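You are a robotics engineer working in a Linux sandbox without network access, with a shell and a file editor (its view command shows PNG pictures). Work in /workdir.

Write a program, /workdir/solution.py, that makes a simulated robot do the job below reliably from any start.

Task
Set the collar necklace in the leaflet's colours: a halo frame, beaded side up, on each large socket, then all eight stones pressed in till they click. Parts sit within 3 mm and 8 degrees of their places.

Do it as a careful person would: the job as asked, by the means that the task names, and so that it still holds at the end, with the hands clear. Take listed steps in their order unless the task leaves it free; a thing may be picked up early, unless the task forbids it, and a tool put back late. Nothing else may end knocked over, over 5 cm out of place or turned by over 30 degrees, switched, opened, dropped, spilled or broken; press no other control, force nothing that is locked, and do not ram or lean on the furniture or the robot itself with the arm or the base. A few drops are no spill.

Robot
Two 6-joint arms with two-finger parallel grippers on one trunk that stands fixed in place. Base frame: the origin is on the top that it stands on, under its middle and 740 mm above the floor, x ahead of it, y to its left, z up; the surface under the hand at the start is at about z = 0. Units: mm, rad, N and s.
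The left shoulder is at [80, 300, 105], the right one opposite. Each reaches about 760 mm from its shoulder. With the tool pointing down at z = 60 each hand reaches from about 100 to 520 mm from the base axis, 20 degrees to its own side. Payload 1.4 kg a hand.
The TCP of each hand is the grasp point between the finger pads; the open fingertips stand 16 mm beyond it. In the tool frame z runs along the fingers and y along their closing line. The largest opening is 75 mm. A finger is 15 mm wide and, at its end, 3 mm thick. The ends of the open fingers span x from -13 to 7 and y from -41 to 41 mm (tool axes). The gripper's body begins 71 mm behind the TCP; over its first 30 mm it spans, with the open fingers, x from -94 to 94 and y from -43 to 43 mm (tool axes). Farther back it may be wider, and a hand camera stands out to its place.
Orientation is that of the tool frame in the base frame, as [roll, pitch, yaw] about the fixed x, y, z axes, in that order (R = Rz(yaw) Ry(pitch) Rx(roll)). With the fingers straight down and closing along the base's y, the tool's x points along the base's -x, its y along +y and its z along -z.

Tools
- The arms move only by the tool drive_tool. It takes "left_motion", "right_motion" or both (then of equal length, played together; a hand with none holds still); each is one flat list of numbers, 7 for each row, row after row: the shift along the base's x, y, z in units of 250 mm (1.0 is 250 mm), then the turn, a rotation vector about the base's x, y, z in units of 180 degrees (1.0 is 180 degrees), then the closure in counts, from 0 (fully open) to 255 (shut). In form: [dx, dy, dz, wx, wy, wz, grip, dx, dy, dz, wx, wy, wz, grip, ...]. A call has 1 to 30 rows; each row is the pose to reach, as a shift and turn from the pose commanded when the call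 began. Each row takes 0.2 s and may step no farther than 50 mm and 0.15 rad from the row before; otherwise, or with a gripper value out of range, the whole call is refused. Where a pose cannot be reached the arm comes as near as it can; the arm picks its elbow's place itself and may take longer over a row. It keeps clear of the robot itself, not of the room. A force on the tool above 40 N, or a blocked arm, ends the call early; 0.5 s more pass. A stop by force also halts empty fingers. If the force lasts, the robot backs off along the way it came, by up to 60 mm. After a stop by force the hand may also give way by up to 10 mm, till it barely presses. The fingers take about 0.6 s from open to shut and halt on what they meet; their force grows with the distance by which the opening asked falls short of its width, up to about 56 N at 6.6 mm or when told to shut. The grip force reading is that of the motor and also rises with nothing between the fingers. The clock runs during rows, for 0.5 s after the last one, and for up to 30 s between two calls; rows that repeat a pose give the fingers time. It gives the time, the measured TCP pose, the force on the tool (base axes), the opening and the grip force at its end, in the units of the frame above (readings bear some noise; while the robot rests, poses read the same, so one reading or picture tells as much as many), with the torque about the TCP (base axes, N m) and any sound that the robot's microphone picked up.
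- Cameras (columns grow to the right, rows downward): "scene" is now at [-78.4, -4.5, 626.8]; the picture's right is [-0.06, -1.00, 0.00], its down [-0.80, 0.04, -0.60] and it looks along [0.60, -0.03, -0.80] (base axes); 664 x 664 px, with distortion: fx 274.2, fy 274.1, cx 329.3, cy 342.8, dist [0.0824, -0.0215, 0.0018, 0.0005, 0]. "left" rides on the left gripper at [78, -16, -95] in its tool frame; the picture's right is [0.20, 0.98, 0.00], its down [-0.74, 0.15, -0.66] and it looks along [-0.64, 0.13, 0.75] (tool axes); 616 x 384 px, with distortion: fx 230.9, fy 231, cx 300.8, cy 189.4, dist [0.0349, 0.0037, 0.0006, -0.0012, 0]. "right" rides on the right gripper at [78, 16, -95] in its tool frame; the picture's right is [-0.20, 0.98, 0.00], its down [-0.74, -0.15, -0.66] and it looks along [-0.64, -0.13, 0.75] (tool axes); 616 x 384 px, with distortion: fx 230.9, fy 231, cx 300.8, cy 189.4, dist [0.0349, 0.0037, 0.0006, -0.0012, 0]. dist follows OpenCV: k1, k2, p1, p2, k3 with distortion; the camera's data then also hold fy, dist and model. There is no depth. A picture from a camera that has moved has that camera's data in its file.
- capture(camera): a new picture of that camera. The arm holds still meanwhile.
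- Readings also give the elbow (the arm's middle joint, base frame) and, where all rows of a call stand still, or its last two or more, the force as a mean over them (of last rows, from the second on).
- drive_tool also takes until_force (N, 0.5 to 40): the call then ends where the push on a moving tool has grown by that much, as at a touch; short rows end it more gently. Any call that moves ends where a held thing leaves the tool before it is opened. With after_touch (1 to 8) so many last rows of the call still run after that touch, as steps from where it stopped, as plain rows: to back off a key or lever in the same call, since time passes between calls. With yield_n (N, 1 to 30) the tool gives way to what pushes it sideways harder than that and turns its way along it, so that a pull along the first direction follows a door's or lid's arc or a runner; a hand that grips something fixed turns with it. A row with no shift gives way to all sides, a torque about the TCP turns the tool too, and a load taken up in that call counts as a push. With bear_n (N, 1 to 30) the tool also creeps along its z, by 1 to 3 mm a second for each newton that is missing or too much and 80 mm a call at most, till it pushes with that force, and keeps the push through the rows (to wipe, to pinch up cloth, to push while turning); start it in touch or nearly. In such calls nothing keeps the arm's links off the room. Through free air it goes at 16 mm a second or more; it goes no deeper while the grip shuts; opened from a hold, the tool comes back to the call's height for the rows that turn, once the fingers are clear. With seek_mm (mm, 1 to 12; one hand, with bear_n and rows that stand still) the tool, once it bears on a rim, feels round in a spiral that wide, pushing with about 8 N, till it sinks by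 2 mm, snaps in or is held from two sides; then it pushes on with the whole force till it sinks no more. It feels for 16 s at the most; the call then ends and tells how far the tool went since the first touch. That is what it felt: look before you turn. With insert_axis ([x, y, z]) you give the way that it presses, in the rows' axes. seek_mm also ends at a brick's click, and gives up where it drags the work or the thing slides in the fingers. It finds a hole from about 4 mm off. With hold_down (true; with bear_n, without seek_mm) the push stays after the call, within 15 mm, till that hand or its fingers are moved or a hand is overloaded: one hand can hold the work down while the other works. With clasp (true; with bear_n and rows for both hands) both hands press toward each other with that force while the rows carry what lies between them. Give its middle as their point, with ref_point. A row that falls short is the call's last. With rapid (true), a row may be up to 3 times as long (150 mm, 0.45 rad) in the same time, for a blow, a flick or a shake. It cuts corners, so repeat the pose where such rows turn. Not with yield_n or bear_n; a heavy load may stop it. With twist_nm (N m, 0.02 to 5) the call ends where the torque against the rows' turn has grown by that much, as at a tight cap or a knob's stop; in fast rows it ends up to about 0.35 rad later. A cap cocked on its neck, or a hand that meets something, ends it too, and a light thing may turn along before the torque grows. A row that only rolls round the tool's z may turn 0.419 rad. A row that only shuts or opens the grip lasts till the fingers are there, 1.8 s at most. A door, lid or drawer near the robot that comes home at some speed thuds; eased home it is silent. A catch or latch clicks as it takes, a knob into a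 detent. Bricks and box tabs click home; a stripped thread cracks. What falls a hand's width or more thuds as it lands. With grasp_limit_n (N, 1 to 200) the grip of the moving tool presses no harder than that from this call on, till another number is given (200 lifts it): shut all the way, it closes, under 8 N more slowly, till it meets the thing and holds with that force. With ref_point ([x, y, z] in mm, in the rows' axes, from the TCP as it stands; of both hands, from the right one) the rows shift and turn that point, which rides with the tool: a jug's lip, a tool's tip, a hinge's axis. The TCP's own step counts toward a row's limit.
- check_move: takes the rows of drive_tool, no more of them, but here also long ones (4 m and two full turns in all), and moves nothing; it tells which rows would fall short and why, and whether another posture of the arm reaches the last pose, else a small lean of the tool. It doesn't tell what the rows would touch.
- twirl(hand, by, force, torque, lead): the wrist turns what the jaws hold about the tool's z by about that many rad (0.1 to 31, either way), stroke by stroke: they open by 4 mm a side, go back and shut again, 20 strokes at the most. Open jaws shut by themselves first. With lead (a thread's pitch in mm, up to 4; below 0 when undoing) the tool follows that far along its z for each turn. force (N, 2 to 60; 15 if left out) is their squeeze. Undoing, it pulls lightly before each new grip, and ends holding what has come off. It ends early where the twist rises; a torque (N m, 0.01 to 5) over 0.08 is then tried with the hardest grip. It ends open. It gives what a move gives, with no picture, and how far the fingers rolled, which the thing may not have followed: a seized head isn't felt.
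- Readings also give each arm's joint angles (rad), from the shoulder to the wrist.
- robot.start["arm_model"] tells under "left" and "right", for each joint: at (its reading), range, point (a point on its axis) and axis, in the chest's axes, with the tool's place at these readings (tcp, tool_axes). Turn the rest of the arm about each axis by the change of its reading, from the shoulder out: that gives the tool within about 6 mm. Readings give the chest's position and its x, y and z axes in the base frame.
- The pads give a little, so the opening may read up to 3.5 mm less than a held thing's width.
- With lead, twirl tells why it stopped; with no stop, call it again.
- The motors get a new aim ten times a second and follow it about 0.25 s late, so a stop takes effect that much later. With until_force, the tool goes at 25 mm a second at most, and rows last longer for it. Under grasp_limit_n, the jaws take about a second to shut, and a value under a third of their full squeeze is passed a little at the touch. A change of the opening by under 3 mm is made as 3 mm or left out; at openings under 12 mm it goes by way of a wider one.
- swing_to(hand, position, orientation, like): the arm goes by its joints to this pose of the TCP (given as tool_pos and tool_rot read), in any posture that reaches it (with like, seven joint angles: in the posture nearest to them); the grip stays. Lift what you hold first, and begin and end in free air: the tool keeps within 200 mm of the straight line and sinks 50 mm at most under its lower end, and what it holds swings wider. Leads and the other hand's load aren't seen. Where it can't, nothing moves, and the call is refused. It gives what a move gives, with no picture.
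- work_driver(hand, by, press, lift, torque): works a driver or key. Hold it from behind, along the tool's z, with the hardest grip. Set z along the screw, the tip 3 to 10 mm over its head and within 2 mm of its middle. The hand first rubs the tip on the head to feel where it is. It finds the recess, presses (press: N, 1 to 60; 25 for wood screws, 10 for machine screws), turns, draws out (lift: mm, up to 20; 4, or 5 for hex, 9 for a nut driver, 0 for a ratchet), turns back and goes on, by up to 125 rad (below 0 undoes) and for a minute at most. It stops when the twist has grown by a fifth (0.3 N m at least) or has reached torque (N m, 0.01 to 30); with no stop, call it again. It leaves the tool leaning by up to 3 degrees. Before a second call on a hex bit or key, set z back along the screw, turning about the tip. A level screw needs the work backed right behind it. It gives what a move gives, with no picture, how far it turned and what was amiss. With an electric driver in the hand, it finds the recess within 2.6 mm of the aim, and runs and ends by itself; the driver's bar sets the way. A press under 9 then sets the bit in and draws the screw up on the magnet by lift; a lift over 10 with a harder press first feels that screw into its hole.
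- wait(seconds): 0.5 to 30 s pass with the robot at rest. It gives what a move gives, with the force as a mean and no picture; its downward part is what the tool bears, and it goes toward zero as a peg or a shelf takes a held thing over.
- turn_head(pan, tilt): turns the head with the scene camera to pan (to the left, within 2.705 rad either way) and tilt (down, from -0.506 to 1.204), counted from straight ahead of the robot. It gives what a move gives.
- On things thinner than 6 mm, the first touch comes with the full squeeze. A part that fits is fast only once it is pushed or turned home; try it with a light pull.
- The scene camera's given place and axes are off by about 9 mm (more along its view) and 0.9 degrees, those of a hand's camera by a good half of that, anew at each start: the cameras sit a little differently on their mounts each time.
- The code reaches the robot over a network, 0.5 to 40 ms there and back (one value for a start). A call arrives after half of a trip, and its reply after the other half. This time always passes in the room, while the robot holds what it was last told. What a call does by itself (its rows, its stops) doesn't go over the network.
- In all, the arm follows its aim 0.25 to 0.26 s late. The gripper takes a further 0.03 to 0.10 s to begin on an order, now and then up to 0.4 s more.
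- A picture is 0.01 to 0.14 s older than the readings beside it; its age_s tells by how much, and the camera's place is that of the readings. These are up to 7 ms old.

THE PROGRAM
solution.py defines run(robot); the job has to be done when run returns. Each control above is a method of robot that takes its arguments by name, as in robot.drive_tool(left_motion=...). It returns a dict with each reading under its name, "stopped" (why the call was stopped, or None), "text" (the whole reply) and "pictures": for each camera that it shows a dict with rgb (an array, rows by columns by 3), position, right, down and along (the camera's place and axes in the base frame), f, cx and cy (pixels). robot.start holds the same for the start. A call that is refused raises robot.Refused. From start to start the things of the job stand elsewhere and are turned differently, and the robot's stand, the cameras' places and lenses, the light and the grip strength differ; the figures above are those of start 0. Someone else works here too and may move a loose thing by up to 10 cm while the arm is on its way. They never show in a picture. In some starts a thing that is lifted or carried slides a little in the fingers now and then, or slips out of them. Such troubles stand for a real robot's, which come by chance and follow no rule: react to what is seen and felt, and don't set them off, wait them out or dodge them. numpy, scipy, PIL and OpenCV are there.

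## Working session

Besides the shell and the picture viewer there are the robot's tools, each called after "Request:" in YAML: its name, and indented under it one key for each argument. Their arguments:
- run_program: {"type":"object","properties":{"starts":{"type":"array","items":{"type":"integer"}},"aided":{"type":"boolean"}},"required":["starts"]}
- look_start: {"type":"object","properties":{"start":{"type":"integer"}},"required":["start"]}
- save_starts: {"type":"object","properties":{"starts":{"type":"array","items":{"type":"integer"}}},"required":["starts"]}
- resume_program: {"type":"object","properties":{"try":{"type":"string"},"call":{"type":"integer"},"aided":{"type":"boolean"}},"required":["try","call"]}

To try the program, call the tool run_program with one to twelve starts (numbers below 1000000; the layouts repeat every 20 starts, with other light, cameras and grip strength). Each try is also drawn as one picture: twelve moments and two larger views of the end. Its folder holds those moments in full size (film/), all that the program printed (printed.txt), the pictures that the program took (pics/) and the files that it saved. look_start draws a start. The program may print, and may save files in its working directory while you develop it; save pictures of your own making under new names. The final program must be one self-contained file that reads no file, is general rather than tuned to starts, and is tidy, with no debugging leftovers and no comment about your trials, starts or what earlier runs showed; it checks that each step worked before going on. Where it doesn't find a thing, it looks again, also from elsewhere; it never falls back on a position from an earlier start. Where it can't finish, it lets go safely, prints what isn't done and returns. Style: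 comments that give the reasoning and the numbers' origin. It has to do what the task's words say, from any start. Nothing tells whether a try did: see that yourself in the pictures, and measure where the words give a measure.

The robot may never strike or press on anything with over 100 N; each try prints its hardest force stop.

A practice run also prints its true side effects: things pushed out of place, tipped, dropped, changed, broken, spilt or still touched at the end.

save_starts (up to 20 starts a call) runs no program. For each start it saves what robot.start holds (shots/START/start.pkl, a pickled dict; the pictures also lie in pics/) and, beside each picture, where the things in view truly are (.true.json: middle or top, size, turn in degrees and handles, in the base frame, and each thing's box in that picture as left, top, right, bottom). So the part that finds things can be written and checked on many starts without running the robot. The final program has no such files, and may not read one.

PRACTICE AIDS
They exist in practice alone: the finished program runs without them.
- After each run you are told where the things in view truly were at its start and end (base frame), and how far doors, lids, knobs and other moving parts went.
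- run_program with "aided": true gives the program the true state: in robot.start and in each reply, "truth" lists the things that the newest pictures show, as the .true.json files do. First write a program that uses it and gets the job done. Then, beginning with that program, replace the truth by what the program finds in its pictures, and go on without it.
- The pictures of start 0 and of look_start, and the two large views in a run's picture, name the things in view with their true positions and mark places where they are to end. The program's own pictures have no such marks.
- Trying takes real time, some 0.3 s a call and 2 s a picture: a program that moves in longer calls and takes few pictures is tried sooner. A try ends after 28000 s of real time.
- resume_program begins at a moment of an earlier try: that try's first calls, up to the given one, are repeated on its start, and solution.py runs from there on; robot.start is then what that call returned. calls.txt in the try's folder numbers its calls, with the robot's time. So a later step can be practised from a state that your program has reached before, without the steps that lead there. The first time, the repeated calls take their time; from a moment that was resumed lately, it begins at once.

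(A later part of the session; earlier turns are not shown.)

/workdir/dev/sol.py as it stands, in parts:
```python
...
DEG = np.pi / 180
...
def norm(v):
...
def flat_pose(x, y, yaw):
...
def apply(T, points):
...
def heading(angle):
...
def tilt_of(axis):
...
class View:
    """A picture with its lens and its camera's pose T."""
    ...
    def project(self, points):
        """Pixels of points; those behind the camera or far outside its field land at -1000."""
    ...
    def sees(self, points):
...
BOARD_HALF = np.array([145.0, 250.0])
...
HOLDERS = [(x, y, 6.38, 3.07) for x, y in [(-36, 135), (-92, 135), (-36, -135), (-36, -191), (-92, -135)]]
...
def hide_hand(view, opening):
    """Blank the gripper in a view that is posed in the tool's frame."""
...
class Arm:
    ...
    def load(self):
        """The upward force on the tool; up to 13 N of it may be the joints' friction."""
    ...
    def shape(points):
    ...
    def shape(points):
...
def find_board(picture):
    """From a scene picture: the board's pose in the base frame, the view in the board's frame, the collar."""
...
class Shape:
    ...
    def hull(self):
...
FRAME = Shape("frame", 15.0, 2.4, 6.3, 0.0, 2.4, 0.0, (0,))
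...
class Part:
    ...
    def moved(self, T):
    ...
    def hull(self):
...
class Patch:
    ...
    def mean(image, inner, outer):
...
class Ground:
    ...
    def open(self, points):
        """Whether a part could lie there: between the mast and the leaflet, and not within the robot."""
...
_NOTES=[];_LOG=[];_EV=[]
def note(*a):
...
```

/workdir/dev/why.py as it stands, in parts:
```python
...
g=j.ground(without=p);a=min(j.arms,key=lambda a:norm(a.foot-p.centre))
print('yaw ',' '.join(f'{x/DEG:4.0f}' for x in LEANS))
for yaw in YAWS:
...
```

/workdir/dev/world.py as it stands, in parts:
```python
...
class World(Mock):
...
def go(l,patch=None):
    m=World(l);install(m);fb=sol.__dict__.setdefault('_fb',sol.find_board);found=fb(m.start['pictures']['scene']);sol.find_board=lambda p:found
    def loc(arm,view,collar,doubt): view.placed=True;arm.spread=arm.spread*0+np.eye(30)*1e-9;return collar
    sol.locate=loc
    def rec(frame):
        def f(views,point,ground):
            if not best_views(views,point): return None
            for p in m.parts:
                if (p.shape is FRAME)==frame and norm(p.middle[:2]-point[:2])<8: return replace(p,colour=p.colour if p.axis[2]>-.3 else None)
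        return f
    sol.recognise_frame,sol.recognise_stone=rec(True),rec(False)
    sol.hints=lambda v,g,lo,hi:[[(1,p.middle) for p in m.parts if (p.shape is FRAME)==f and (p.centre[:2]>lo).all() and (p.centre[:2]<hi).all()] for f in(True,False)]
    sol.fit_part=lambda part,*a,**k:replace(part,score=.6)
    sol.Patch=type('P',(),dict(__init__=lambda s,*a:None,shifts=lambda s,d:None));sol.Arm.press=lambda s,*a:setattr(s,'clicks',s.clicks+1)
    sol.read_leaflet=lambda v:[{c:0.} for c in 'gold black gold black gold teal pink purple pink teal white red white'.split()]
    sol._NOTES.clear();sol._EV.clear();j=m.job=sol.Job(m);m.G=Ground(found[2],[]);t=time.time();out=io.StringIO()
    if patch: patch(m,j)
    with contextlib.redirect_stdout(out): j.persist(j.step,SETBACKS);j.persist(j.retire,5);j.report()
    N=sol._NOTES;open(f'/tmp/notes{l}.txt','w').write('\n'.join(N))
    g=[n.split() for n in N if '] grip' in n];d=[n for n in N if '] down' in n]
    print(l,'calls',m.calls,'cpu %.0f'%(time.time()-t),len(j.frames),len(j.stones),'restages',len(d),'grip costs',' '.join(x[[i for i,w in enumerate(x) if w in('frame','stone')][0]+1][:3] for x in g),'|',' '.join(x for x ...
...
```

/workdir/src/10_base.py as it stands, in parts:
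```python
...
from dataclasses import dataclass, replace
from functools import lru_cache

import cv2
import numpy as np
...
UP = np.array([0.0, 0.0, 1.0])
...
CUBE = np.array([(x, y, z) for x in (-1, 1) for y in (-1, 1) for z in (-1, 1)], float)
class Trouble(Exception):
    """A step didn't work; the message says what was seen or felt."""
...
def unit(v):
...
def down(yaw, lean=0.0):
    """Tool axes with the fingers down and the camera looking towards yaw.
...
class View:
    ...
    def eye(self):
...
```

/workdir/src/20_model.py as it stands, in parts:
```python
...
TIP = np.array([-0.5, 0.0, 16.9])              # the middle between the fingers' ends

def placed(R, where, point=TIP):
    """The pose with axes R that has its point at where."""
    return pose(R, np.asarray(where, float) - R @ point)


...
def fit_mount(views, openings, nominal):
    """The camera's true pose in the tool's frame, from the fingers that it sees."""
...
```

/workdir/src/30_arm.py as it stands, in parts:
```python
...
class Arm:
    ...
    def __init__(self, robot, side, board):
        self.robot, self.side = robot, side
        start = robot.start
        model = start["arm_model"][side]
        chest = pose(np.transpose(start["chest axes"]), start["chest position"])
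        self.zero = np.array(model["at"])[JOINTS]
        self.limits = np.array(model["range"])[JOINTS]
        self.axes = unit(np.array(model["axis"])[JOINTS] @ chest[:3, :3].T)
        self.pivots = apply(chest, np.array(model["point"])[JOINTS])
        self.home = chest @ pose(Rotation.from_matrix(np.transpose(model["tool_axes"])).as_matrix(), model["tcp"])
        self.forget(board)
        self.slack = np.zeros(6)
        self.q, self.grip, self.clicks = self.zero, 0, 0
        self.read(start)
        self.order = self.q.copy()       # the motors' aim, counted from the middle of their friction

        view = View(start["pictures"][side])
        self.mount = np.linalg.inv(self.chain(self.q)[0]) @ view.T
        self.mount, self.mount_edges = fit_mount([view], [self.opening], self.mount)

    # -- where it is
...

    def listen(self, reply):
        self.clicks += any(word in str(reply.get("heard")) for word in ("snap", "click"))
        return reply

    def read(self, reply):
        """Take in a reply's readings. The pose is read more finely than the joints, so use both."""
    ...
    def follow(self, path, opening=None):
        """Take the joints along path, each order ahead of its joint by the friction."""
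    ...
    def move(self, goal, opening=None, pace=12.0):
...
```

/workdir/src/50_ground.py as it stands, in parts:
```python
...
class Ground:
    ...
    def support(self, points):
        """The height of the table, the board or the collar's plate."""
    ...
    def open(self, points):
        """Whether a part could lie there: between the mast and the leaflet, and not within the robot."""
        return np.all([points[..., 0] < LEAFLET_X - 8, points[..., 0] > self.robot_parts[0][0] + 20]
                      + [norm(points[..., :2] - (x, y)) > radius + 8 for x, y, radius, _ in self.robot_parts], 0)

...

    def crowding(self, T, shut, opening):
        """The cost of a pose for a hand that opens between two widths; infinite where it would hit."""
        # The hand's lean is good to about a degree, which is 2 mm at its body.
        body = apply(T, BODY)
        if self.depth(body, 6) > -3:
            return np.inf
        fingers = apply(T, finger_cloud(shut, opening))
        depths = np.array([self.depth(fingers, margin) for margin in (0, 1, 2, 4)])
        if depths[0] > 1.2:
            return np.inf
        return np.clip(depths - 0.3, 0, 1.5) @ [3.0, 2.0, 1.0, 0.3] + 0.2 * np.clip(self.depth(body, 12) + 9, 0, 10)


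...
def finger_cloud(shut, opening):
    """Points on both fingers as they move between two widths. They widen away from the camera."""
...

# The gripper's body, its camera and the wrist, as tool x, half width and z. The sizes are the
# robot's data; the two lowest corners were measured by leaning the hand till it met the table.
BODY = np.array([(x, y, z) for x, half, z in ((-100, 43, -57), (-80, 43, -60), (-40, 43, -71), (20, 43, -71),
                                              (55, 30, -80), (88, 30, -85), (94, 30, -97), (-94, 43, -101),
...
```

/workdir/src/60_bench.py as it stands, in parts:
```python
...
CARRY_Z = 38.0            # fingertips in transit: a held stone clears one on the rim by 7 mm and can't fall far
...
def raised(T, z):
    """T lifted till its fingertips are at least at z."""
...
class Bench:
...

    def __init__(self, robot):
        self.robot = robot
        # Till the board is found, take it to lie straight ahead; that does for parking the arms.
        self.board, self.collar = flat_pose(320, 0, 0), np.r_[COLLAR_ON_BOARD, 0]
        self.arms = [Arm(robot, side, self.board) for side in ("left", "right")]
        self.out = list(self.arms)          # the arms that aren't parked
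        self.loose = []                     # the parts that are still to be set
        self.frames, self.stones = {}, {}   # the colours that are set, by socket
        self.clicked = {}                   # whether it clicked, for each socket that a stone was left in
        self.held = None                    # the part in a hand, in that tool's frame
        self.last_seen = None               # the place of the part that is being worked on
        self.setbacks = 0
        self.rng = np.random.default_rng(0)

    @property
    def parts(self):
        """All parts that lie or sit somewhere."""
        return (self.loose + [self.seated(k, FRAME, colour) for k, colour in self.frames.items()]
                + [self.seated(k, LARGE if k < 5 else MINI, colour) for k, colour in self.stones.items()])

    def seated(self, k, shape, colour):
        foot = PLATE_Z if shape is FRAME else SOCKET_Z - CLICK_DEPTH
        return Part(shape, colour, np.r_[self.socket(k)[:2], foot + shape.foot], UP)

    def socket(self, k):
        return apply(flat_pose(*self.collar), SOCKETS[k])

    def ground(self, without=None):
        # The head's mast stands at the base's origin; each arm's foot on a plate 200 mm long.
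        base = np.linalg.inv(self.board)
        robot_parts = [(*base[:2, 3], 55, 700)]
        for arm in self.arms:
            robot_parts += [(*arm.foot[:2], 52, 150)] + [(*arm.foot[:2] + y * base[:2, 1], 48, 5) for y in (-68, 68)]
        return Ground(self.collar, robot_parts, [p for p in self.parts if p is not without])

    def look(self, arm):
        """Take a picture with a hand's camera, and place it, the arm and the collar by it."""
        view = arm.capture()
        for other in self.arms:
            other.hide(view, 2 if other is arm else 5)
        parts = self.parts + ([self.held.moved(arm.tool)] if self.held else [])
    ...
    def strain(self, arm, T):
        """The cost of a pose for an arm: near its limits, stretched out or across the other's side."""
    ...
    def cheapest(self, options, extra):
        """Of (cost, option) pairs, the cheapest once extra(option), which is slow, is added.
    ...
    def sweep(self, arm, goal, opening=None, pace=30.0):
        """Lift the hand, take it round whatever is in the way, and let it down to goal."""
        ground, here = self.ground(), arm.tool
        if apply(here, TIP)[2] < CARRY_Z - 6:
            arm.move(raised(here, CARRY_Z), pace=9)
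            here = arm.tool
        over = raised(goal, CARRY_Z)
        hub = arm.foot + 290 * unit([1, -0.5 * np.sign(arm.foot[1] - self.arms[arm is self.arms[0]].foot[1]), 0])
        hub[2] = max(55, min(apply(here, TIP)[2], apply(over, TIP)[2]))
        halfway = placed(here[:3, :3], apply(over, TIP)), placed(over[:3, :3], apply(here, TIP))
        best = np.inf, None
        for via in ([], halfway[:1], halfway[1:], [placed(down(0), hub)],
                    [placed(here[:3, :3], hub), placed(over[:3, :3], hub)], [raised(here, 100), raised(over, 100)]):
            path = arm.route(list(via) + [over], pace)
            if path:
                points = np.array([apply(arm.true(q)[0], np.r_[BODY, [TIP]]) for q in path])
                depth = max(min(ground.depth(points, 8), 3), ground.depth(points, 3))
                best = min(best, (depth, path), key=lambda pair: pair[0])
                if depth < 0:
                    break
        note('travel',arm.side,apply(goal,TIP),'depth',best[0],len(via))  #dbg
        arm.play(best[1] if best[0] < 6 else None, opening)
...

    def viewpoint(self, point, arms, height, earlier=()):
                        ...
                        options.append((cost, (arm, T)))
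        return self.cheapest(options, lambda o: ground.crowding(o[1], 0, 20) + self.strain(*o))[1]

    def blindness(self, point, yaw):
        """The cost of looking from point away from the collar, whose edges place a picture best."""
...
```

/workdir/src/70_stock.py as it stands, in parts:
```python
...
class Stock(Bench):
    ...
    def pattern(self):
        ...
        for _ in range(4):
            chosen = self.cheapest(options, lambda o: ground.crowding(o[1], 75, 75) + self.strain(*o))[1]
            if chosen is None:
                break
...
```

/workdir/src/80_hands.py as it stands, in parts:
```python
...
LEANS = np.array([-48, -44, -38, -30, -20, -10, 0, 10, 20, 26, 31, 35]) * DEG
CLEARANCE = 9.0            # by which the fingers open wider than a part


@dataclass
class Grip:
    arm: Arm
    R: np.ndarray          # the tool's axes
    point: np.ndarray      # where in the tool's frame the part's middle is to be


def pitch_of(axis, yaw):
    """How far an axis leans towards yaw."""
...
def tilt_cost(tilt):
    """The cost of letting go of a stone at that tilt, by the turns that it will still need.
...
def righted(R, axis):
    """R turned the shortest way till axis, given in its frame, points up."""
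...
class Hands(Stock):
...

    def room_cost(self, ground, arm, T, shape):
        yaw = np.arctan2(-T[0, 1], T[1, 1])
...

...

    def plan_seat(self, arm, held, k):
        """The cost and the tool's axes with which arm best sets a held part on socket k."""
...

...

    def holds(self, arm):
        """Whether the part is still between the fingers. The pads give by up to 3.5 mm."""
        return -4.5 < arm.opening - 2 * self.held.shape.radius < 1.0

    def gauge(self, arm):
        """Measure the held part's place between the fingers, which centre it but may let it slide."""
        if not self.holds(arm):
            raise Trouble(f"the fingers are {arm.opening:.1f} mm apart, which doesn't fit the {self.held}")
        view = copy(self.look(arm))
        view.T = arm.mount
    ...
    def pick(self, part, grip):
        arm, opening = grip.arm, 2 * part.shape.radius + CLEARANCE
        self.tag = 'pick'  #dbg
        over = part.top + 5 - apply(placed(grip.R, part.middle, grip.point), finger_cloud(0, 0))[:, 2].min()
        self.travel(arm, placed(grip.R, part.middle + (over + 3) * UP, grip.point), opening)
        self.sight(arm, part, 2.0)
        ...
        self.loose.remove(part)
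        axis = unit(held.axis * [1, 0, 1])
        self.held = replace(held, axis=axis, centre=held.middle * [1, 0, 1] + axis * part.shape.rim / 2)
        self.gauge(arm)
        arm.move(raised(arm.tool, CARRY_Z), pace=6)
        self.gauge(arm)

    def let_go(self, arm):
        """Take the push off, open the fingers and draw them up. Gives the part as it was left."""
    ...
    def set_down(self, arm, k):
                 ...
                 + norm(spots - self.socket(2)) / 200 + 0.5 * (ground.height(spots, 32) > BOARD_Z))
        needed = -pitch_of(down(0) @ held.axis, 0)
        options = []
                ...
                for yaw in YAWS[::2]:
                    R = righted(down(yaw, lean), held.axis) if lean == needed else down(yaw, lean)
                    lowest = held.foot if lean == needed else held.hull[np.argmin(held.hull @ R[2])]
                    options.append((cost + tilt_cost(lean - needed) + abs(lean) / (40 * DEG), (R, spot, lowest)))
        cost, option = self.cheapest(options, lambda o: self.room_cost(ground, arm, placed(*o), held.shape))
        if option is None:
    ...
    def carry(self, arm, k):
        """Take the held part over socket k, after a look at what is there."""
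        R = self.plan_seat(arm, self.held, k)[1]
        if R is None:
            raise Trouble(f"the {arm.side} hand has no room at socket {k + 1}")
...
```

```bash
cd /workdir/dev; python3 why.py 16 -156 -92; python3 why.py 17 -154 -103;  python3 why.py 18 -150 210
```

```text
teal large stone [-156.   -92.     9.3] 0.0 0.0 base [ 212.79 -243.95    9.3 ] feet [array([-304.96,  452.91,    0.  ]), array([-309.18, -147.07,    0.  ])] [565, 163]
near []
yaw   -48  -44  -38  -30  -20  -10    0   10   20   26   31   35
-180 .B.S ...S ...S ...S ...S ...S .B.S .BFS .BFS .BFS .BFS .BFS askew 0
-165 LB.S L..S L..S L..S ...S ...S ...S .B.S .BFS .BFS .BFS .BFS askew 0
-150 L..S L..S L..S L..S L..S L..S L..S LB.S LBFS LBFS LBFS LBFS askew 0
-135 L..S L..S L..S L..S L..S L..S LB.S LBFS LBFS LBFS LBFS LBFS askew 0
-120 LB.S L..S L..S L..S L..S L..S L..S L..S L..S L..S L..S L..S askew 0
-105 LB.S L..S L..S L..S L..S L..S L... L... L... L... L... L... askew 0
 -90 L..S L..S L..S L..S L..S L... L... L... L... L... L... L... askew 0
 -75 L..S L..S L..S L... L... L... L... L... L... L... L... L... askew 0
 -60 L..S L..S L... L... L... L... L... L... L... L... L... L... askew 0
 -45 L... L... L... L... L... L... L... L... L... L... L... L... askew 0
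 -30 L..S L... L... L... L... L... L... L... L... L... L... L... askew 0
 -15 ...S .B.S LB.S LB.S L... L... L... L... L... L... L... LB.. askew 0
   0 .B.S .B.S .B.S .B.S .B.. .B.. L... L... L... L... L... LB.. askew 0
  15 .B.S .B.S LB.S LB.S LB.. LB.. L... L... L... L... L... L... askew 0
  30 LB.S LB.S LB.S LB.S LB.. LB.. L... L... L... L... L... L... askew 0
  45 LB.S LB.S LB.S LB.S LB.. LB.. L... L... L... L... L... LB.. askew 0
  60 L..S L..S L..S L... L... L... L... L... L... L... L... LB.. askew 0
  75 L... L... L... L... L... L... L... L... L... L... L... LB.. askew 0
  90 L..S L... L... L... L... L... L... L... L... L... L... LB.. askew 0
 105 L..S L..S L..S L... L... L... L... L... L... L... L... L... askew 0
 120 L..S L..S L..S L..S L... L... L... L... L... L... L... L... askew 0
 135 L..S L..S L..S L..S L..S L... L... L... L... L... L... L... askew 0
 150 L..S L..S L..S L..S L..S L..S L..S L... L..S L..S L..S L..S askew 0
 165 LB.S L..S L..S L..S ...S ...S ...S .B.S .B.S .B.S .B.S .B.S askew 0
red mini stone [-153.99 -103.74    7.29] 35.0 128.07454836407712 base [ 119.83 -215.65    7.29] feet [array([-208.91,  412.34,    0.  ]), array([-214.38, -187.63,    0.  ])] [519, 103]
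near []
yaw   -48  -44  -38  -30  -20  -10    0   10   20   26   31   35
-180 LB.S LB.S LB.S .BFS .BFS .BFS .BFS .BFS .BFS .BFS .BFS .BFS askew 27
-165 LB.S L..S LB.S LBFS LBFS LBFS LBFS LBFS LBFS LBFS LBFS LBFS askew 32
-150 L..S L..S L..S LBFS LBFS LBFS LBFS LBFS LBFS LBFS LBFS LBFS askew 35
-135 L..S L..S L..S LB.S LBFS LBFS LBFS LBFS LBFS LBFS LBFS LBFS askew 35
-120 L..S L..S L..S LB.S LBFS LBFS LBFS LBFS LBFS LBFS LBFS LBFS askew 32
-105 L..S L..S L..S LBFS LBFS LBFS LBFS LBFS LBFS LBFS LBFS LBFS askew 27
 -90 L..S L..S LB.S LBFS LBFS LBFS LBFS LBFS LBFS LBFS LBFS LBFS askew 21
 -75 L..S LB.S LB.S LBFS LBFS LBFS LBF. LBFS LBFS LBFS LBFS LBFS askew 13
 -60 L..S LB.S LB.S LB.S LB.S LB.. LB.. LB.. L... LB.. LB.. LB.. askew 5
 -45 L..S L..S L..S L..S L... L... L... L... L... L... L... L... askew 4
 -30 L..S L..S L..S L... L... L... L... L... L... L... L... L... askew 12
 -15 LB.S LB.S LB.S LB.. LB.. LB.. LB.. L... L... L... L... L... askew 20
   0 .BFS .BFS .BFS .B.S .B.S LB.. LB.. LB.. LB.. L... L... LB.. askew 27
  15 LBFS LBFS LBFS LBFS LB.S LB.. LB.. LB.. LB.. LB.. L... L... askew 32
  30 LBFS LBFS LBFS LB.S LB.S LB.. LB.. LB.. LB.. L... L... LBF. askew 35
  45 LBFS LBFS LB.S LB.S LB.S LB.. LB.. LB.. LB.. L... L... LBF. askew 35
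  60 LBFS LBFS LB.S LB.S LB.S LB.. LB.. LB.. LB.. L... L... L.F. askew 32
  75 LBFS LBFS LBFS LB.S LB.S LB.. LB.. LB.. LB.. L... L... L.F. askew 27
  90 LBFS LBFS LBFS LBFS LB.. LB.. LB.. LB.. LB.. LB.. L... L.F. askew 21
 105 LBFS LBFS LBFS LB.. LB.. LB.. LB.. LB.. LB.. L... L... L... askew 13
 120 LB.S LB.S LB.. LB.. LB.. LB.. LB.. L... L... L... L... L... askew 5
 135 L..S L..S L..S L... L... L... L... L... L... L... L... L... askew 4
 150 L..S L..S L..S L..S L... L... L... L... L... L... L... L... askew 12
 165 LB.S LB.S LB.S LB.S LB.S LB.. LB.. LB.. L... LB.. LB.. LB.. askew 20
pink large stone [-150.74  210.77   10.45] 50.99999999999999 81.58791705785991 base [209.94 166.22  10.45] feet [array([-300.04,  345.17,    0.  ]), array([-303.35, -254.82,    0.  ])] [201, 490]
near []
yaw   -48  -44  -38  -30  -20  -10    0   10   20   26   31   35
-180 LB.S L..S L..S L..S L..S ...S ...S ...S ...S ...S ...S ...S askew 50
-165 L..S L..S L..S L..S L..S L..S L..S L..S L..S L..S L..S L..S askew 45
-150 L..S L..S L..S L..S L..S L..S L..S L..S L..S L..S L..S L..S askew 38
-135 L..S L..S L..S L..S L..S L..S L..S L..S L..S L..S L..S L..S askew 28
-120 L..S L..S L..S L..S L..S L..S L..S L..S L..S L..S L..S L..S askew 17
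-105 L..S L..S L..S L..S L..S L..S L..S L..S L..S L..S L..S L..S askew 5
 -90 L... L... L... L... L... L... L... L... L... L... L... L... askew 7
 -75 L..S L..S L... L... L... L... L... L... L... L... L... L... askew 18
 -60 LB.S LB.S LB.S L... L... L... L... L... L... L... L... L..S askew 29
 -45 LB.S LB.S LB.S L... L... L... L... L... L... L... L... L..S askew 39
 -30 LB.S LB.S LB.S L... L... L... L... L... L... L... L... LB.S askew 46
 -15 LB.S LB.S LB.S L... L... L... L... L... L... L... L... LB.. askew 51
   0 ...S ...S  5.3  5.7 L... L... L... L... L... L... L... LBF. askew 50
  15 L... L... L... L... L... L... L... L... L... L... L... LB.. askew 45
  30 L... L... L... L... L... L... L... L... L... L... L... L... askew 38
  45 L..S L..S L... L... L... L... L... L... L... L... L... L... askew 28
  60 L..S L..S L..S L..S L... L... L... L... L... L... L... L... askew 17
  75 L..S L..S L..S L..S L..S L... L... L... L... L... L... L... askew 5
  90 L..S L..S L..S L..S L..S L..S L..S L..S L..S L..S L..S L..S askew 7
 105 L..S L..S L..S L..S L..S L..S L..S L..S L..S L..S L..S L..S askew 18
 120 L..S L..S L..S L..S L..S L..S L..S L..S L..S L..S LB.S LB.S askew 29
 135 L..S L..S L..S L..S L..S L..S L..S L..S L..S L..S L..S LB.S askew 39
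 150 L..S L..S L..S L..S L..S L..S L..S L..S L..S L..S LB.S LB.S askew 46
 165 LB.S L..S L..S L..S L..S L..S L..S L..S L..S L..S L..S LB.S askew 51
```

```bash
cd /workdir/dev; ls ../runs/016_start18 ../runs/016_start18/film; cat old.py | head -30; python3 - <<'E'
import sys;sys.path.insert(0,'/workdir/dev')
from world import *
for l in range(20):
    m=World(l);board,_,collar=sol.find_board(m.start['pictures']['scene']);feet=[apply(np.linalg.inv(board),(60,y,0)) for y in(300,-300)];o=[]
    for p in m.parts:
        if p.shape is FRAME: continue
        b=(np.abs(p.centre[:2])-BOARD_HALF).max();gapw=b-p.shape.radius if b>0 else -b-6-p.shape.radius
        d=min(norm((f-p.centre)[:2]) for f in feet)
        obs=min([norm(p.centre[:2]-(x,y))-r for x,y,r,_ in HOLDERS]+[norm((q.centre-p.centre)[:2])-q.shape.radius for q in m.parts if q is not p])-p.shape.radius
        if gapw<10 or d<190 or d>470 or obs<8 or p.centre[0]>125: o.append(f"{p.colour}{p.centre[:2].round()}t{tilt_of(p.axis)/DEG:.0f} {'out' if b>0 else 'in'}{gapw:.0f} foot{d:.0f} obs{obs:.0f}".replace(' ]',']').replace('.',''))
    print(l,len(m.parts),' | '.join(o))
E
```

```text
../runs/016_start18:
calls.txt
ev.pkl
film
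film.png
log.pkl
notes.txt
pics
printed.txt
solution.py

../runs/016_start18/film:
00_0s.png
01_50s.png
02_121s.png
03_185s.png
04_300s.png
05_465s.png
06_684s.png
07_896s.png
08_1110s.png
09_1298s.png
10_1603s.png
11_1960s.png
import sys;sys.path.insert(0,'/workdir/dev')
import sol,pickle,json,glob
from sol import *
class Rb: pass
def truth(s):
    T={}
    for f in glob.glob(f'/workdir/shots/{s%20}/pics/*.true.json'):
        for t in json.load(open(f))['things']: T[(t['name'],tuple(t['centre']))]=t
    B=np.r_[[t for t in T.values() if 'board' in t['name']][0]['centre'][:2],0]
    return [(t['name'],np.array(t['centre'])-B,t['tilt']) for t in T.values()]
def oldviews(run,lim=999):
    st,L=pickle.load(open(f'/workdir/runs/{run}/log.pkl','rb'));rb=Rb();rb.start=st;V=[]
    b,v,collar=find_board(st['pictures']['scene']);A={h:Arm(rb,h,b) for h in('left','right')}
    for tag,r in L:
        if tag=='go':
            for a in A.values(): a.read(r)
        else:
            h=list(r['pictures'])[0]
            if h=='scene': continue
            rb.capture=lambda camera:r;v=A[h].capture();c=locate(A[h],v,collar,(1,1,DEG));v.side=h
            if c is not None: collar=c;V.append(v)
            if len(V)>=lim: break
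    return V
0 13 pink[-127   30]t0 in2 foot259 obs28 | white[-57 248]t0 in-11 foot260 obs39
1 13 teal[ -26 -206]t0 in28 foot294 obs2 | pink[123 172]t0 in6 foot471 obs80 | red[-106 -124]t0 in26 foot247 obs5
2 13 teal[124 -91]t0 in5 foot401 obs43 | white[-141 -112]t0 in-9 foot212 obs41 | white[140 -11]t0 in-8 foot454 obs65
3 13 teal[133  43]t5 in-4 foot423 obs33 | pink[134 -98]t7 in-5 foot361 obs54 | pink[-112 -113]t0 in17 foot133 obs13 | teal[-45 231]t0 in3 foot242 obs16 | red[ -62 -215]t0 in22 foot151 obs22
4 13 teal[-139  258]t51 out-2 foot185 obs66 | red[-114 -108]t0 in18 foot174 obs22 | white[111 103]t0 in21 foot473 obs75
5 13 teal[87 56]t0 in42 foot501 obs78 | pink[ -88 -239]t6 in-5 foot223 obs33 | red[-241 -102]t0 out89 foot163 obs140
6 13 purple[  75 -146]t25 in54 foot421 obs-5 | pink[-119 -197]t0 in10 foot224 obs13 | teal[-140  127]t0 in-11 foot232 obs32
7 13 teal[127  24]t0 in2 foot481 obs76 | teal[-130  -15]t4 in-1 foot307 obs36 | white[-128  197]t0 in4 foot173 obs25 | red[-142  -66]t0 in-10 foot255 obs36
8 13 teal[117 -27]t0 in12 foot475 obs48 | pink[140  37]t0 in-11 foot527 obs48 | white[-192 -173]t0 out40 foot134 obs90
9 13 pink[-127   -5]t0 in2 foot227 obs78 | teal[-119   93]t0 in10 foot302 obs22 | red[-168 -133]t0 out16 foot139 obs63
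10 13 teal[127  43]t0 in2 foot459 obs24 | pink[-143   -7]t0 in-14 foot229 obs94 | white[-136  236]t35 in-4 foot200 obs52
11 13 teal[126  71]t0 in3 foot433 obs50 | pink[ -85 -230]t0 in4 foot310 obs24 | white[-123  -12]t0 in9 foot245 obs114
12 13 pink[-112 -183]t0 in17 foot159 obs6 | white[-131  159]t35 in1 foot223 obs33 | red[-160 -191]t0 out8 foot113 obs32
13 13 purple[125 106]t0 in4 foot441 obs84 | teal[-180  184]t0 out25 foot150 obs48
14 13 purple[121 -35]t0 in8 foot382 obs87 | pink[-130  182]t4 in-1 foot301 obs24 | teal[-128  -23]t0 in1 foot146 obs78
15 13 red[-216  -91]t0 out64 foot185 obs119
16 13 pink[ 77 130]t0 in52 foot475 obs32 | pink[-93 115]t0 in36 foot340 obs4 | teal[-156  -92]t0 out1 foot163 obs61 | white[128  35]t0 in4 foot474 obs91
17 13 purple[143  38]t0 in-14 foot423 obs127 | pink[-136    1]t9 in-7 foot204 obs52 | red[-154 -104]t35 out2 foot103 obs56
18 13 pink[-151  211]t51 out-4 foot201 obs47 | red[-205 -185]t0 out53 foot120 obs102 | white[84 48]t0 in48 foot486 obs43
19 13 pink[132 -56]t44 in-4 foot482 obs82 | teal[-129  287]t0 out27 foot184 obs88 | red[-159 -149]t0 out7 foot180 obs56 | white[83 37]t0 in49 foot485 obs89
```

```bash
cd /workdir/dev; python3 - <<'E'
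import cv2,numpy as np
a=cv2.imread('../runs/016_start18/film.png');print(a.shape)
b=cv2.imread('../runs/016_start18/film/05_465s.png');print(b.shape)
c=cv2.imread('../shots/17/pics/000_scene.png');print(c.shape)
cv2.imwrite('/tmp/a.png',np.hstack([cv2.resize(b,(int(b.shape[1]*600/b.shape[0]),600)),cv2.resize(c[330:630,330:630],(600,600),interpolation=cv2.INTER_CUBIC)]))
E
```

```text
(1000, 1280, 3)
(400, 640, 3)
(664, 664, 3)
```

View /tmp/a.png

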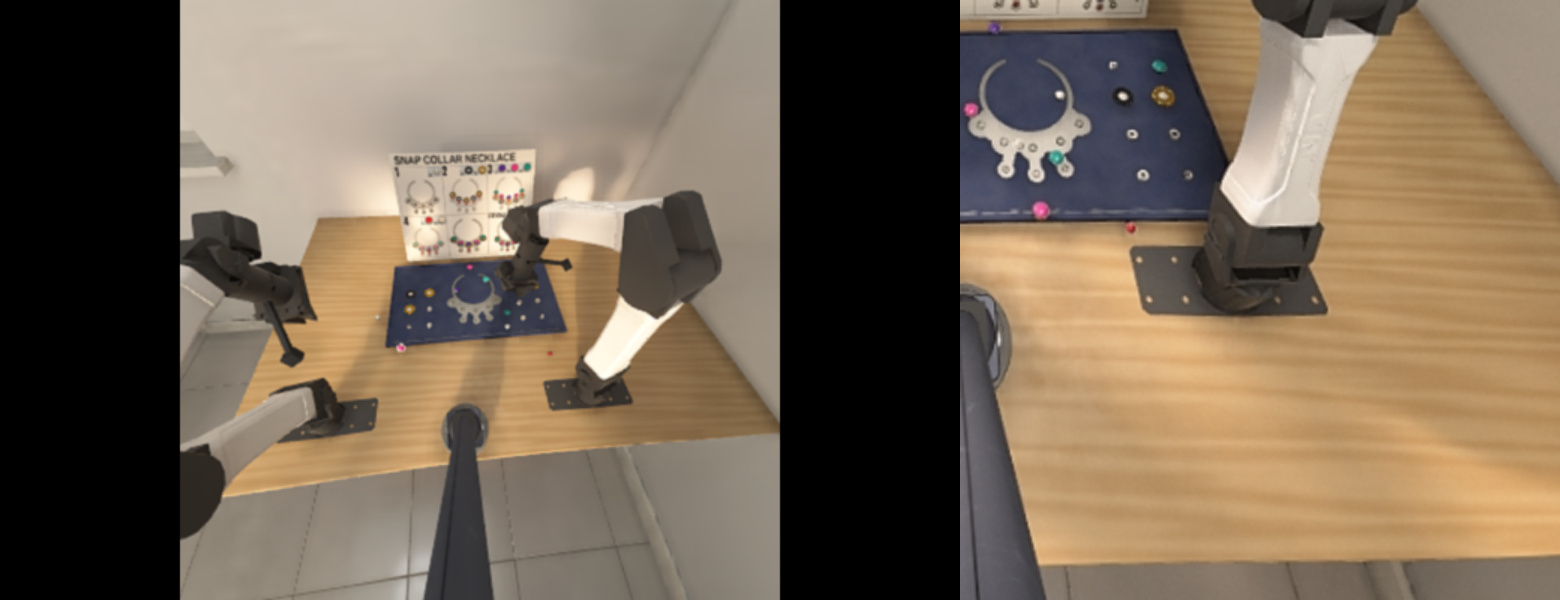

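```bash
cd /workdir/dev; python3 - <<'E'
import sys;sys.path.insert(0,'/workdir/dev')
from sol import *
import pickle,glob
o=[]
for run in ('016_start18','016_start16'):
    d='/workdir/runs/'+run;ev=pickle.load(open(d+'/ev.pkl','rb'));st,L=pickle.load(open(d+'/log.pkl','rb'))
    b=[t for r in [st]+[x[2] for x in L] for t in r.get('truth') or [] if 'board' in t['name']][0]
    B=np.linalg.inv(flat_pose(b['centre'][0],b['centre'][1],np.radians(b['yaw']+90)));C=[]
    for n,k,e in ev:
        if k!='view' or not e['placed']: continue
        P=dict(list(L[n-1][2]['pictures'].values())[0]);P['rgb']=np.zeros((384,616,3));v=View(P);v.T=e['mount'];hide_hand(v,e['opening']);v.T=e['T']
        for y in (300,-300):
            pts=apply(B,[(60+a,y+c,z) for a in(-36,36) for c in (0,-100*np.sign(y)) for z in (0,20)]+[(60,y,70)])
            s=v.sees(pts).sum()
            if s>=7: C.append((norm(v.eye-pts.mean(0)),n,y,v))
    C.sort(key=lambda c:c[0]);print(run,[(round(c[0]),c[1],c[2]) for c in C[:8]])
    for _,n,y,v in (C[0],C[min(4,len(C)-1)]):
        im=np.ascontiguousarray(cv2.imdecode(list(L[n-1][2]['pictures'].values())[0]['rgb'],1)[...,::-1]);im=(255*(im/255.)**.55).astype(np.uint8)
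        t=np.linspace(0,1,30)[:,None]
        for z,col in((0,(0,255,0)),(20,(0,0,255))):
            cs=np.array([(60+a,y+c,z) for a,c in((-36,-100),(36,-100),(36,100),(-36,100),(-36,-100))])
            for p,q in zip(cs,cs[1:]):
                for u in v.project(apply(B,p+t*(q-p))).round().astype(int): cv2.circle(im,tuple(map(int,u)),0,col,1)
        for z,r in((40,36),(80,52),(130,52)):
            for u in v.project(apply(B,np.array([60,y,z])+r*heading(np.arange(40)*np.pi/20))).round().astype(int): cv2.circle(im,tuple(map(int,u)),0,(0,255,255),1)
        o.append(im[::-1,::-1])
cv2.imwrite('/tmp/a.png',np.vstack([np.hstack(o[:2]),np.hstack(o[2:])]))
E
```

```text
016_start18 [(377, 1033, 300), (417, 501, -300), (426, 1056, -300), (461, 759, -300), (469, 251, 300), (479, 28, 300), (568, 1184, 300), (568, 1182, 300)]
016_start16 [(603, 430, 300), (605, 552, 300), (628, 386, 300), (656, 313, 300), (806, 364, 300)]
```

View /tmp/a.png

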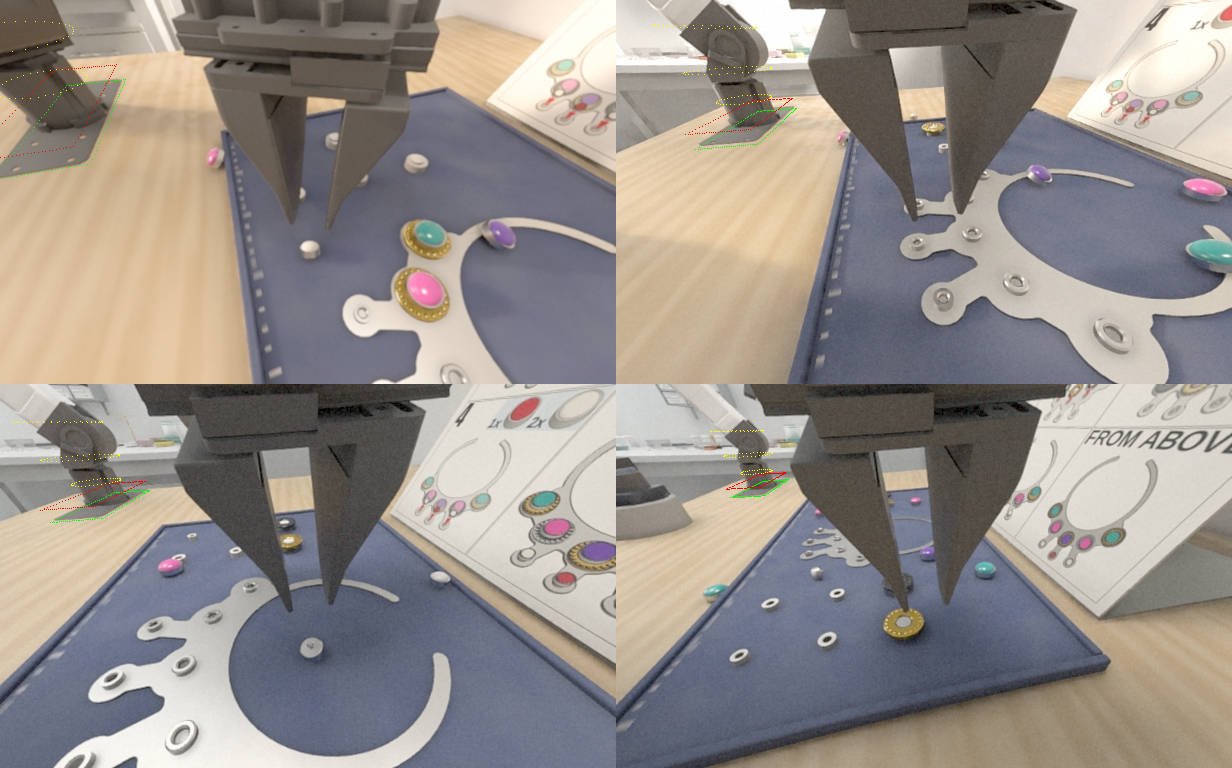

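```bash
cd /workdir; python3 - <<'E'
def sub(f,a,b,n=1):
    s=open(f).read();assert s.count(a)>=1,(f,a);assert n==0 or s.count(a)==n,(f,a,s.count(a));open(f,'w').write(s.replace(a,b))
f='src/50_ground.py'
sub(f,"def crowding(self, T, shut, opening):","def crowding(self, arm, T, shut, opening):")
sub(f,"body = apply(T, BODY)","body = apply(T, arm.body)")
sub(f,"+ [norm(points[..., :2] - (x, y)) > radius + 8 for x, y, radius, _ in self.robot_parts], 0)","+ [norm(points[..., :2] - (x, y)) > radius + 8 for x, y, radius, z in self.robot_parts if z > 1], 0)")
s=open(f).read();open(f,'w').write(s[:s.index("\n\n# The gripper's body, its camera")])
sub('src/20_model.py','''

def placed(''','''# The gripper's body and the wrist, as tool x, half width and z. The fingers' roots and the camera's
# radius were measured by leaning the hand till it met the table; the rest is the robot's data.
BODY = np.array([(x, y, z) for x, half, z in ((-100, 43, -57), (-80, 43, -60), (-60, 43, -65), (-40, 43, -71),
                                              (-10, 43, -71), (20, 43, -71), (20, 43, -101), (-94, 43, -101),
                                              (50, 15, -95), (-50, 45, -170), (45, 45, -170))
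                 for y in np.linspace(-half, half, 7)])
CAMERA_R = 16.0


def placed(''')
sub('src/30_arm.py','''        self.mount, self.mount_edges = fit_mount([view], [self.opening], self.mount)
''','''        self.body = np.r_[BODY, self.mount[:3, 3] + CAMERA_R * unit(np.r_[CUBE, CUBE[::2] * [1, 0, 0] , CUBE * [1, 0, 1]])]
        self.mount, self.mount_edges = fit_mount([view], [self.opening], self.mount)
'''.replace("np.r_[CUBE, CUBE[::2] * [1, 0, 0] , CUBE * [1, 0, 1]]","np.r_[CUBE, CUBE * [1, 0, 1], np.eye(3), -np.eye(3)]"))
f='src/60_bench.py'
sub(f,"each arm's foot on a plate 200 mm long.","each arm's foot on a flush plate 200 mm long.")
sub(f,"48, 5) for y","48, 0.5) for y")
sub(f,"np.r_[BODY, [TIP]]","np.r_[arm.body, [TIP]]")
sub(f,"ground.crowding(o[1], 0, 20)","ground.crowding(*o, 0, 20)")
sub('src/70_stock.py',"ground.crowding(o[1], 75, 75)","ground.crowding(*o, 75, 75)")
f='src/80_hands.py'
sub(f,'''CLEARANCE = 9.0            # by which the fingers open wider than a part
''','''CLEARANCE = 9.0            # by which the fingers open wider than a part
# Where room is short the hand stands aside, as far as its 12 mm pads allow, or opens less: cost, shift, clearance.
STANCES = sorted((cost + more, aside, clearance) for cost, aside in ((0, 0), (1, -2.7), (1.5, 2.3), (2.5, -5))
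                 for more, clearance in ((0, CLEARANCE), (1.5, 5.0)))
''')
sub(f,'''    point: np.ndarray      # where in the tool's frame the part's middle is to be
''','''    point: np.ndarray      # where in the tool's frame the part's middle is to be
    opening: float
''')
s=open(f).read();i,j=s.index("    def room_cost("),s.index("    def plan_seat(")
s=s[:i]+'''    def __init__(self, robot):
        super().__init__(robot)
        self.failed = []           # the places and grips of picks that didn't work

    def arm_cost(self, arm, T):
        """The cost of working at a pose, for the arm and for its camera."""
        yaw = np.arctan2(-T[0, 1], T[1, 1])
        return self.blindness(T[:3, 3], yaw) + self.strain(arm, T) + self.strain(arm, raised(T, CARRY_Z)) / 10

    def room_cost(self, ground, arm, T, shape):
        cost = ground.crowding(arm, T, 2 * shape.radius, 2 * shape.radius + CLEARANCE)
        return cost if np.isinf(cost) else cost + self.arm_cost(arm, T)

    def grip_at(self, ground, part, arm, yaw, lean):
        """The cost and the best grip on a part's rim, for that heading and lean."""
        # The tips reach 1.4 mm past the middle of a rim that is in line with them, and so stay clear
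        # of a frame under the stone; a rim that lies across them needs twice that. They are longer
        # on the camera's side, so the part is taken a little towards it.
        bite = 2.0 if part.shape is FRAME else 1.4 + 1.4 * abs(np.sin(pitch_of(part.axis, yaw) - lean))
        R, width, least, best = down(yaw, lean), 2 * part.shape.radius, np.inf, None
        for cost, aside, clearance in STANCES:
            if cost >= least:
                break
            point = TIP + [1.7 + aside, 0, 0.2 * aside - bite]
            fingers = apply(placed(R, part.middle, point), finger_cloud(width, width + clearance))
            lift = max((ground.support(fingers) - fingers[:, 2]).max() + 0.2, 0)
            if lift < bite:
                grip = Grip(arm, R, point - lift * R[2], width + clearance)
                cost += 1.5 * lift + ground.crowding(arm, placed(R, part.middle, grip.point), width, grip.opening)
                if cost < least:
                    least, best = cost, grip
        return least + (self.arm_cost(arm, placed(R, part.middle, best.point)) if best else 0), best

    def plan_grip(self, part, extra):
        """The cost and the best grip on a part, given extra(arm, yaw, lean) as the cost of what is to follow."""
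        ground, options = self.ground(without=part), []
        failed = [grip for place, grip in self.failed if norm(place - part.centre) < 12]
        for yaw in np.arange(-180, 180, 5) * DEG:
            # The pads turn a part square to them only if it is nearly so; else it can just be moved.
            askew = abs(np.arcsin(part.axis @ heading(yaw + np.pi / 2)))
            for lean, arm in product(LEANS, self.arms):
                cost = min((askew / (9 * DEG)) ** 2, 6 + 3 * askew) + abs(lean) / (20 * DEG) + 0.3 * (arm not in self.out)
                cost += sum(3 * max(1 - norm((grip.R - down(yaw, lean)).ravel()) / 0.6, 0) for grip in failed if grip.arm is arm)
                options.append((cost + extra(arm, yaw, lean), (arm, yaw, lean)))
        cost, option = self.cheapest(options, lambda option: self.grip_at(ground, part, *option)[0])
        grip = option and self.grip_at(ground, part, *option)[1]
        note('grip',part,cost,option and (option[0].side,round(option[1]/DEG),round(option[2]/DEG),round(float(grip.point[0]),1),round(float(16.9-grip.point[2]),1),round(grip.opening-2*part.shape.radius)))  #dbg
        return cost, grip

'''+s[j:]
open(f,'w').write(s)
sub('src/10_base.py',"from functools import lru_cache\n","from functools import lru_cache\nfrom itertools import product\n")
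sub(f,'''    def holds(self, arm):
        """Whether the part is still between the fingers. The pads give by up to 3.5 mm."""
        return -4.5 < arm.opening - 2 * self.held.shape.radius < 1.0

''','')
sub(f,'''        if not self.holds(arm):
            raise Trouble(f"the fingers are {arm.opening:.1f} mm apart, which doesn't fit the {self.held}")
''','''        if arm.empty:
            raise Trouble(f"the {self.held} isn't between the fingers")
''')
sub('src/30_arm.py','''    def listen(''','''    @property
    def empty(self):
        """Whether shut fingers hold nothing; the smallest part keeps them 7 mm apart."""
        return self.opening < 4.5

    def listen(''')
sub('src/90_job.py',"self.holds(arm)","not arm.empty",0)
sub(f,'''        arm, opening = grip.arm, 2 * part.shape.radius + CLEARANCE
''','''        arm = grip.arm
        self.failed.append((part.centre, grip))
''')
sub(f,"grip.point), opening)","grip.point), grip.opening)")
sub(f,"axis = unit(held.axis * [1, 0, 1])","axis = unit(held.axis * [1, abs(held.axis[1]) > np.sin(20 * DEG), 1])")
sub(f,'''        arm.move(raised(arm.tool, CARRY_Z), pace=6)
        self.gauge(arm)
''','''        arm.move(raised(arm.tool, CARRY_Z), pace=6)
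        self.gauge(arm)
        self.failed.pop()
''')
sub(f,'''                    R = righted(down(yaw, lean), held.axis) if lean == needed else down(yaw, lean)
                    lowest = held.foot if lean == needed else held.hull[np.argmin(held.hull @ R[2])]
                    options.append((cost + tilt_cost(lean - needed) + abs(lean) / (40 * DEG), (R, spot, lowest)))
''','''                    R = down(yaw, lean)
                    options.append((cost + tilt_cost(tilt_of(R @ held.axis)) + abs(lean) / (40 * DEG),
                                    (R, spot, hull[np.argmin(hull @ R[2])])))
''')
sub(f,"needed = -pitch_of(down(0) @ held.axis, 0)","needed, hull = -pitch_of(down(0) @ held.axis, 0), held.hull")
sub(f,'''        R = self.plan_seat(arm, self.held, k)[1]
''','''        # The pads give by up to 3.5 mm.
        if not -4.5 < arm.opening - 2 * self.held.shape.radius < 1.0:
            raise Trouble(f"the fingers are {arm.opening:.1f} mm apart, so they don't hold the {self.held} by its rim")
        R = self.plan_seat(arm, self.held, k)[1]
''')
f='dev/why.py'
s=open(f).read();s=s[:s.index("print('yaw '")]+'''
for az in (range(0,360,45) if tilt_of(p.axis)>.2 else [0]):
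    t=tilt_of(p.axis);mid=p.middle;p.axis=np.sin(t)*heading(az*DEG)+np.cos(t)*UP;p.centre=mid+p.axis*p.shape.rim/2;t0=time.time()
    j.plan_grip(p,lambda *a:0);print(az,sol._NOTES[-1],'%.1fs'%(time.time()-t0))
''';open(f,'w').write(s)
E
python3 dev/build.py lib; cd dev;  python3 why.py 16 -156 -92; python3 why.py 17 -154 -103;  python3 why.py 18 -150 210; python3 why.py 12 -160 -191
```

```text
teal large stone [-156.   -92.     9.3] 0.0 0.0 base [ 212.79 -243.95    9.3 ] feet [array([-304.96,  452.91,    0.  ]), array([-309.18, -147.07,    0.  ])] [565, 163]
near []
0 [0] grip teal large stone 2.21 ('right', 0, -10, 1.2, 1.6, 9) 1.1s
red mini stone [-153.99 -103.74    7.29] 35.0 128.07454836407712 base [ 119.83 -215.65    7.29] feet [array([-208.91,  412.34,    0.  ]), array([-214.38, -187.63,    0.  ])] [519, 103]
near []
0 [0] grip red mini stone inf None 0.6s
45 [0] grip red mini stone inf None 0.6s
90 [0] grip red mini stone 21.83 ('right', 155, 31, 3.4, 1.1, 5) 0.6s
135 [0] grip red mini stone 15.42 ('right', 155, 31, 3.5, 1.0, 5) 0.6s
180 [0] grip red mini stone 15.85 ('right', 155, 20, 3.5, 1.2, 5) 0.7s
225 [0] grip red mini stone 21.12 ('right', 155, 20, 3.5, 1.1, 5) 0.7s
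270 [0] grip red mini stone inf None 0.6s
315 [0] grip red mini stone inf None 0.6s
pink large stone [-150.74  210.77   10.45] 50.99999999999999 81.58791705785991 base [209.94 166.22  10.45] feet [array([-300.04,  345.17,    0.  ]), array([-303.35, -254.82,    0.  ])] [201, 490]
near []
0 [0] grip pink large stone 5.45 ('left', 0, -20, -3.8, 3.7, 9) 0.7s
45 [0] grip pink large stone 13.20 ('left', 0, -20, -3.8, 3.6, 9) 1.1s
90 [0] grip pink large stone 13.37 ('left', 0, -10, -3.8, 2.6, 9) 1.2s
135 [0] grip pink large stone 12.44 ('left', 0, -10, -3.8, 3.1, 9) 1.3s
180 [0] grip pink large stone 5.23 ('left', 0, -10, -3.8, 3.3, 9) 0.9s
225 [0] grip pink large stone 12.44 ('left', 0, -10, -3.8, 3.1, 9) 1.3s
270 [0] grip pink large stone 13.37 ('left', 0, -10, -3.8, 2.6, 9) 1.2s
315 [0] grip pink large stone 13.20 ('left', 0, -20, -3.8, 3.6, 9) 1.2s
red mini stone [-160.  -191.     8.8] 0.0 0.0 base [ 154.6  -237.34    8.8 ] feet [array([-252.18,  346.82,    0.  ]), array([-254.65, -253.17,    0.  ])] [546, 113]
near [('pink large stone', array([48.,  8.,  8.]))]
0 [0] grip red mini stone 1.93 ('right', 0, 0, 1.2, 1.4, 9) 1.8s
```

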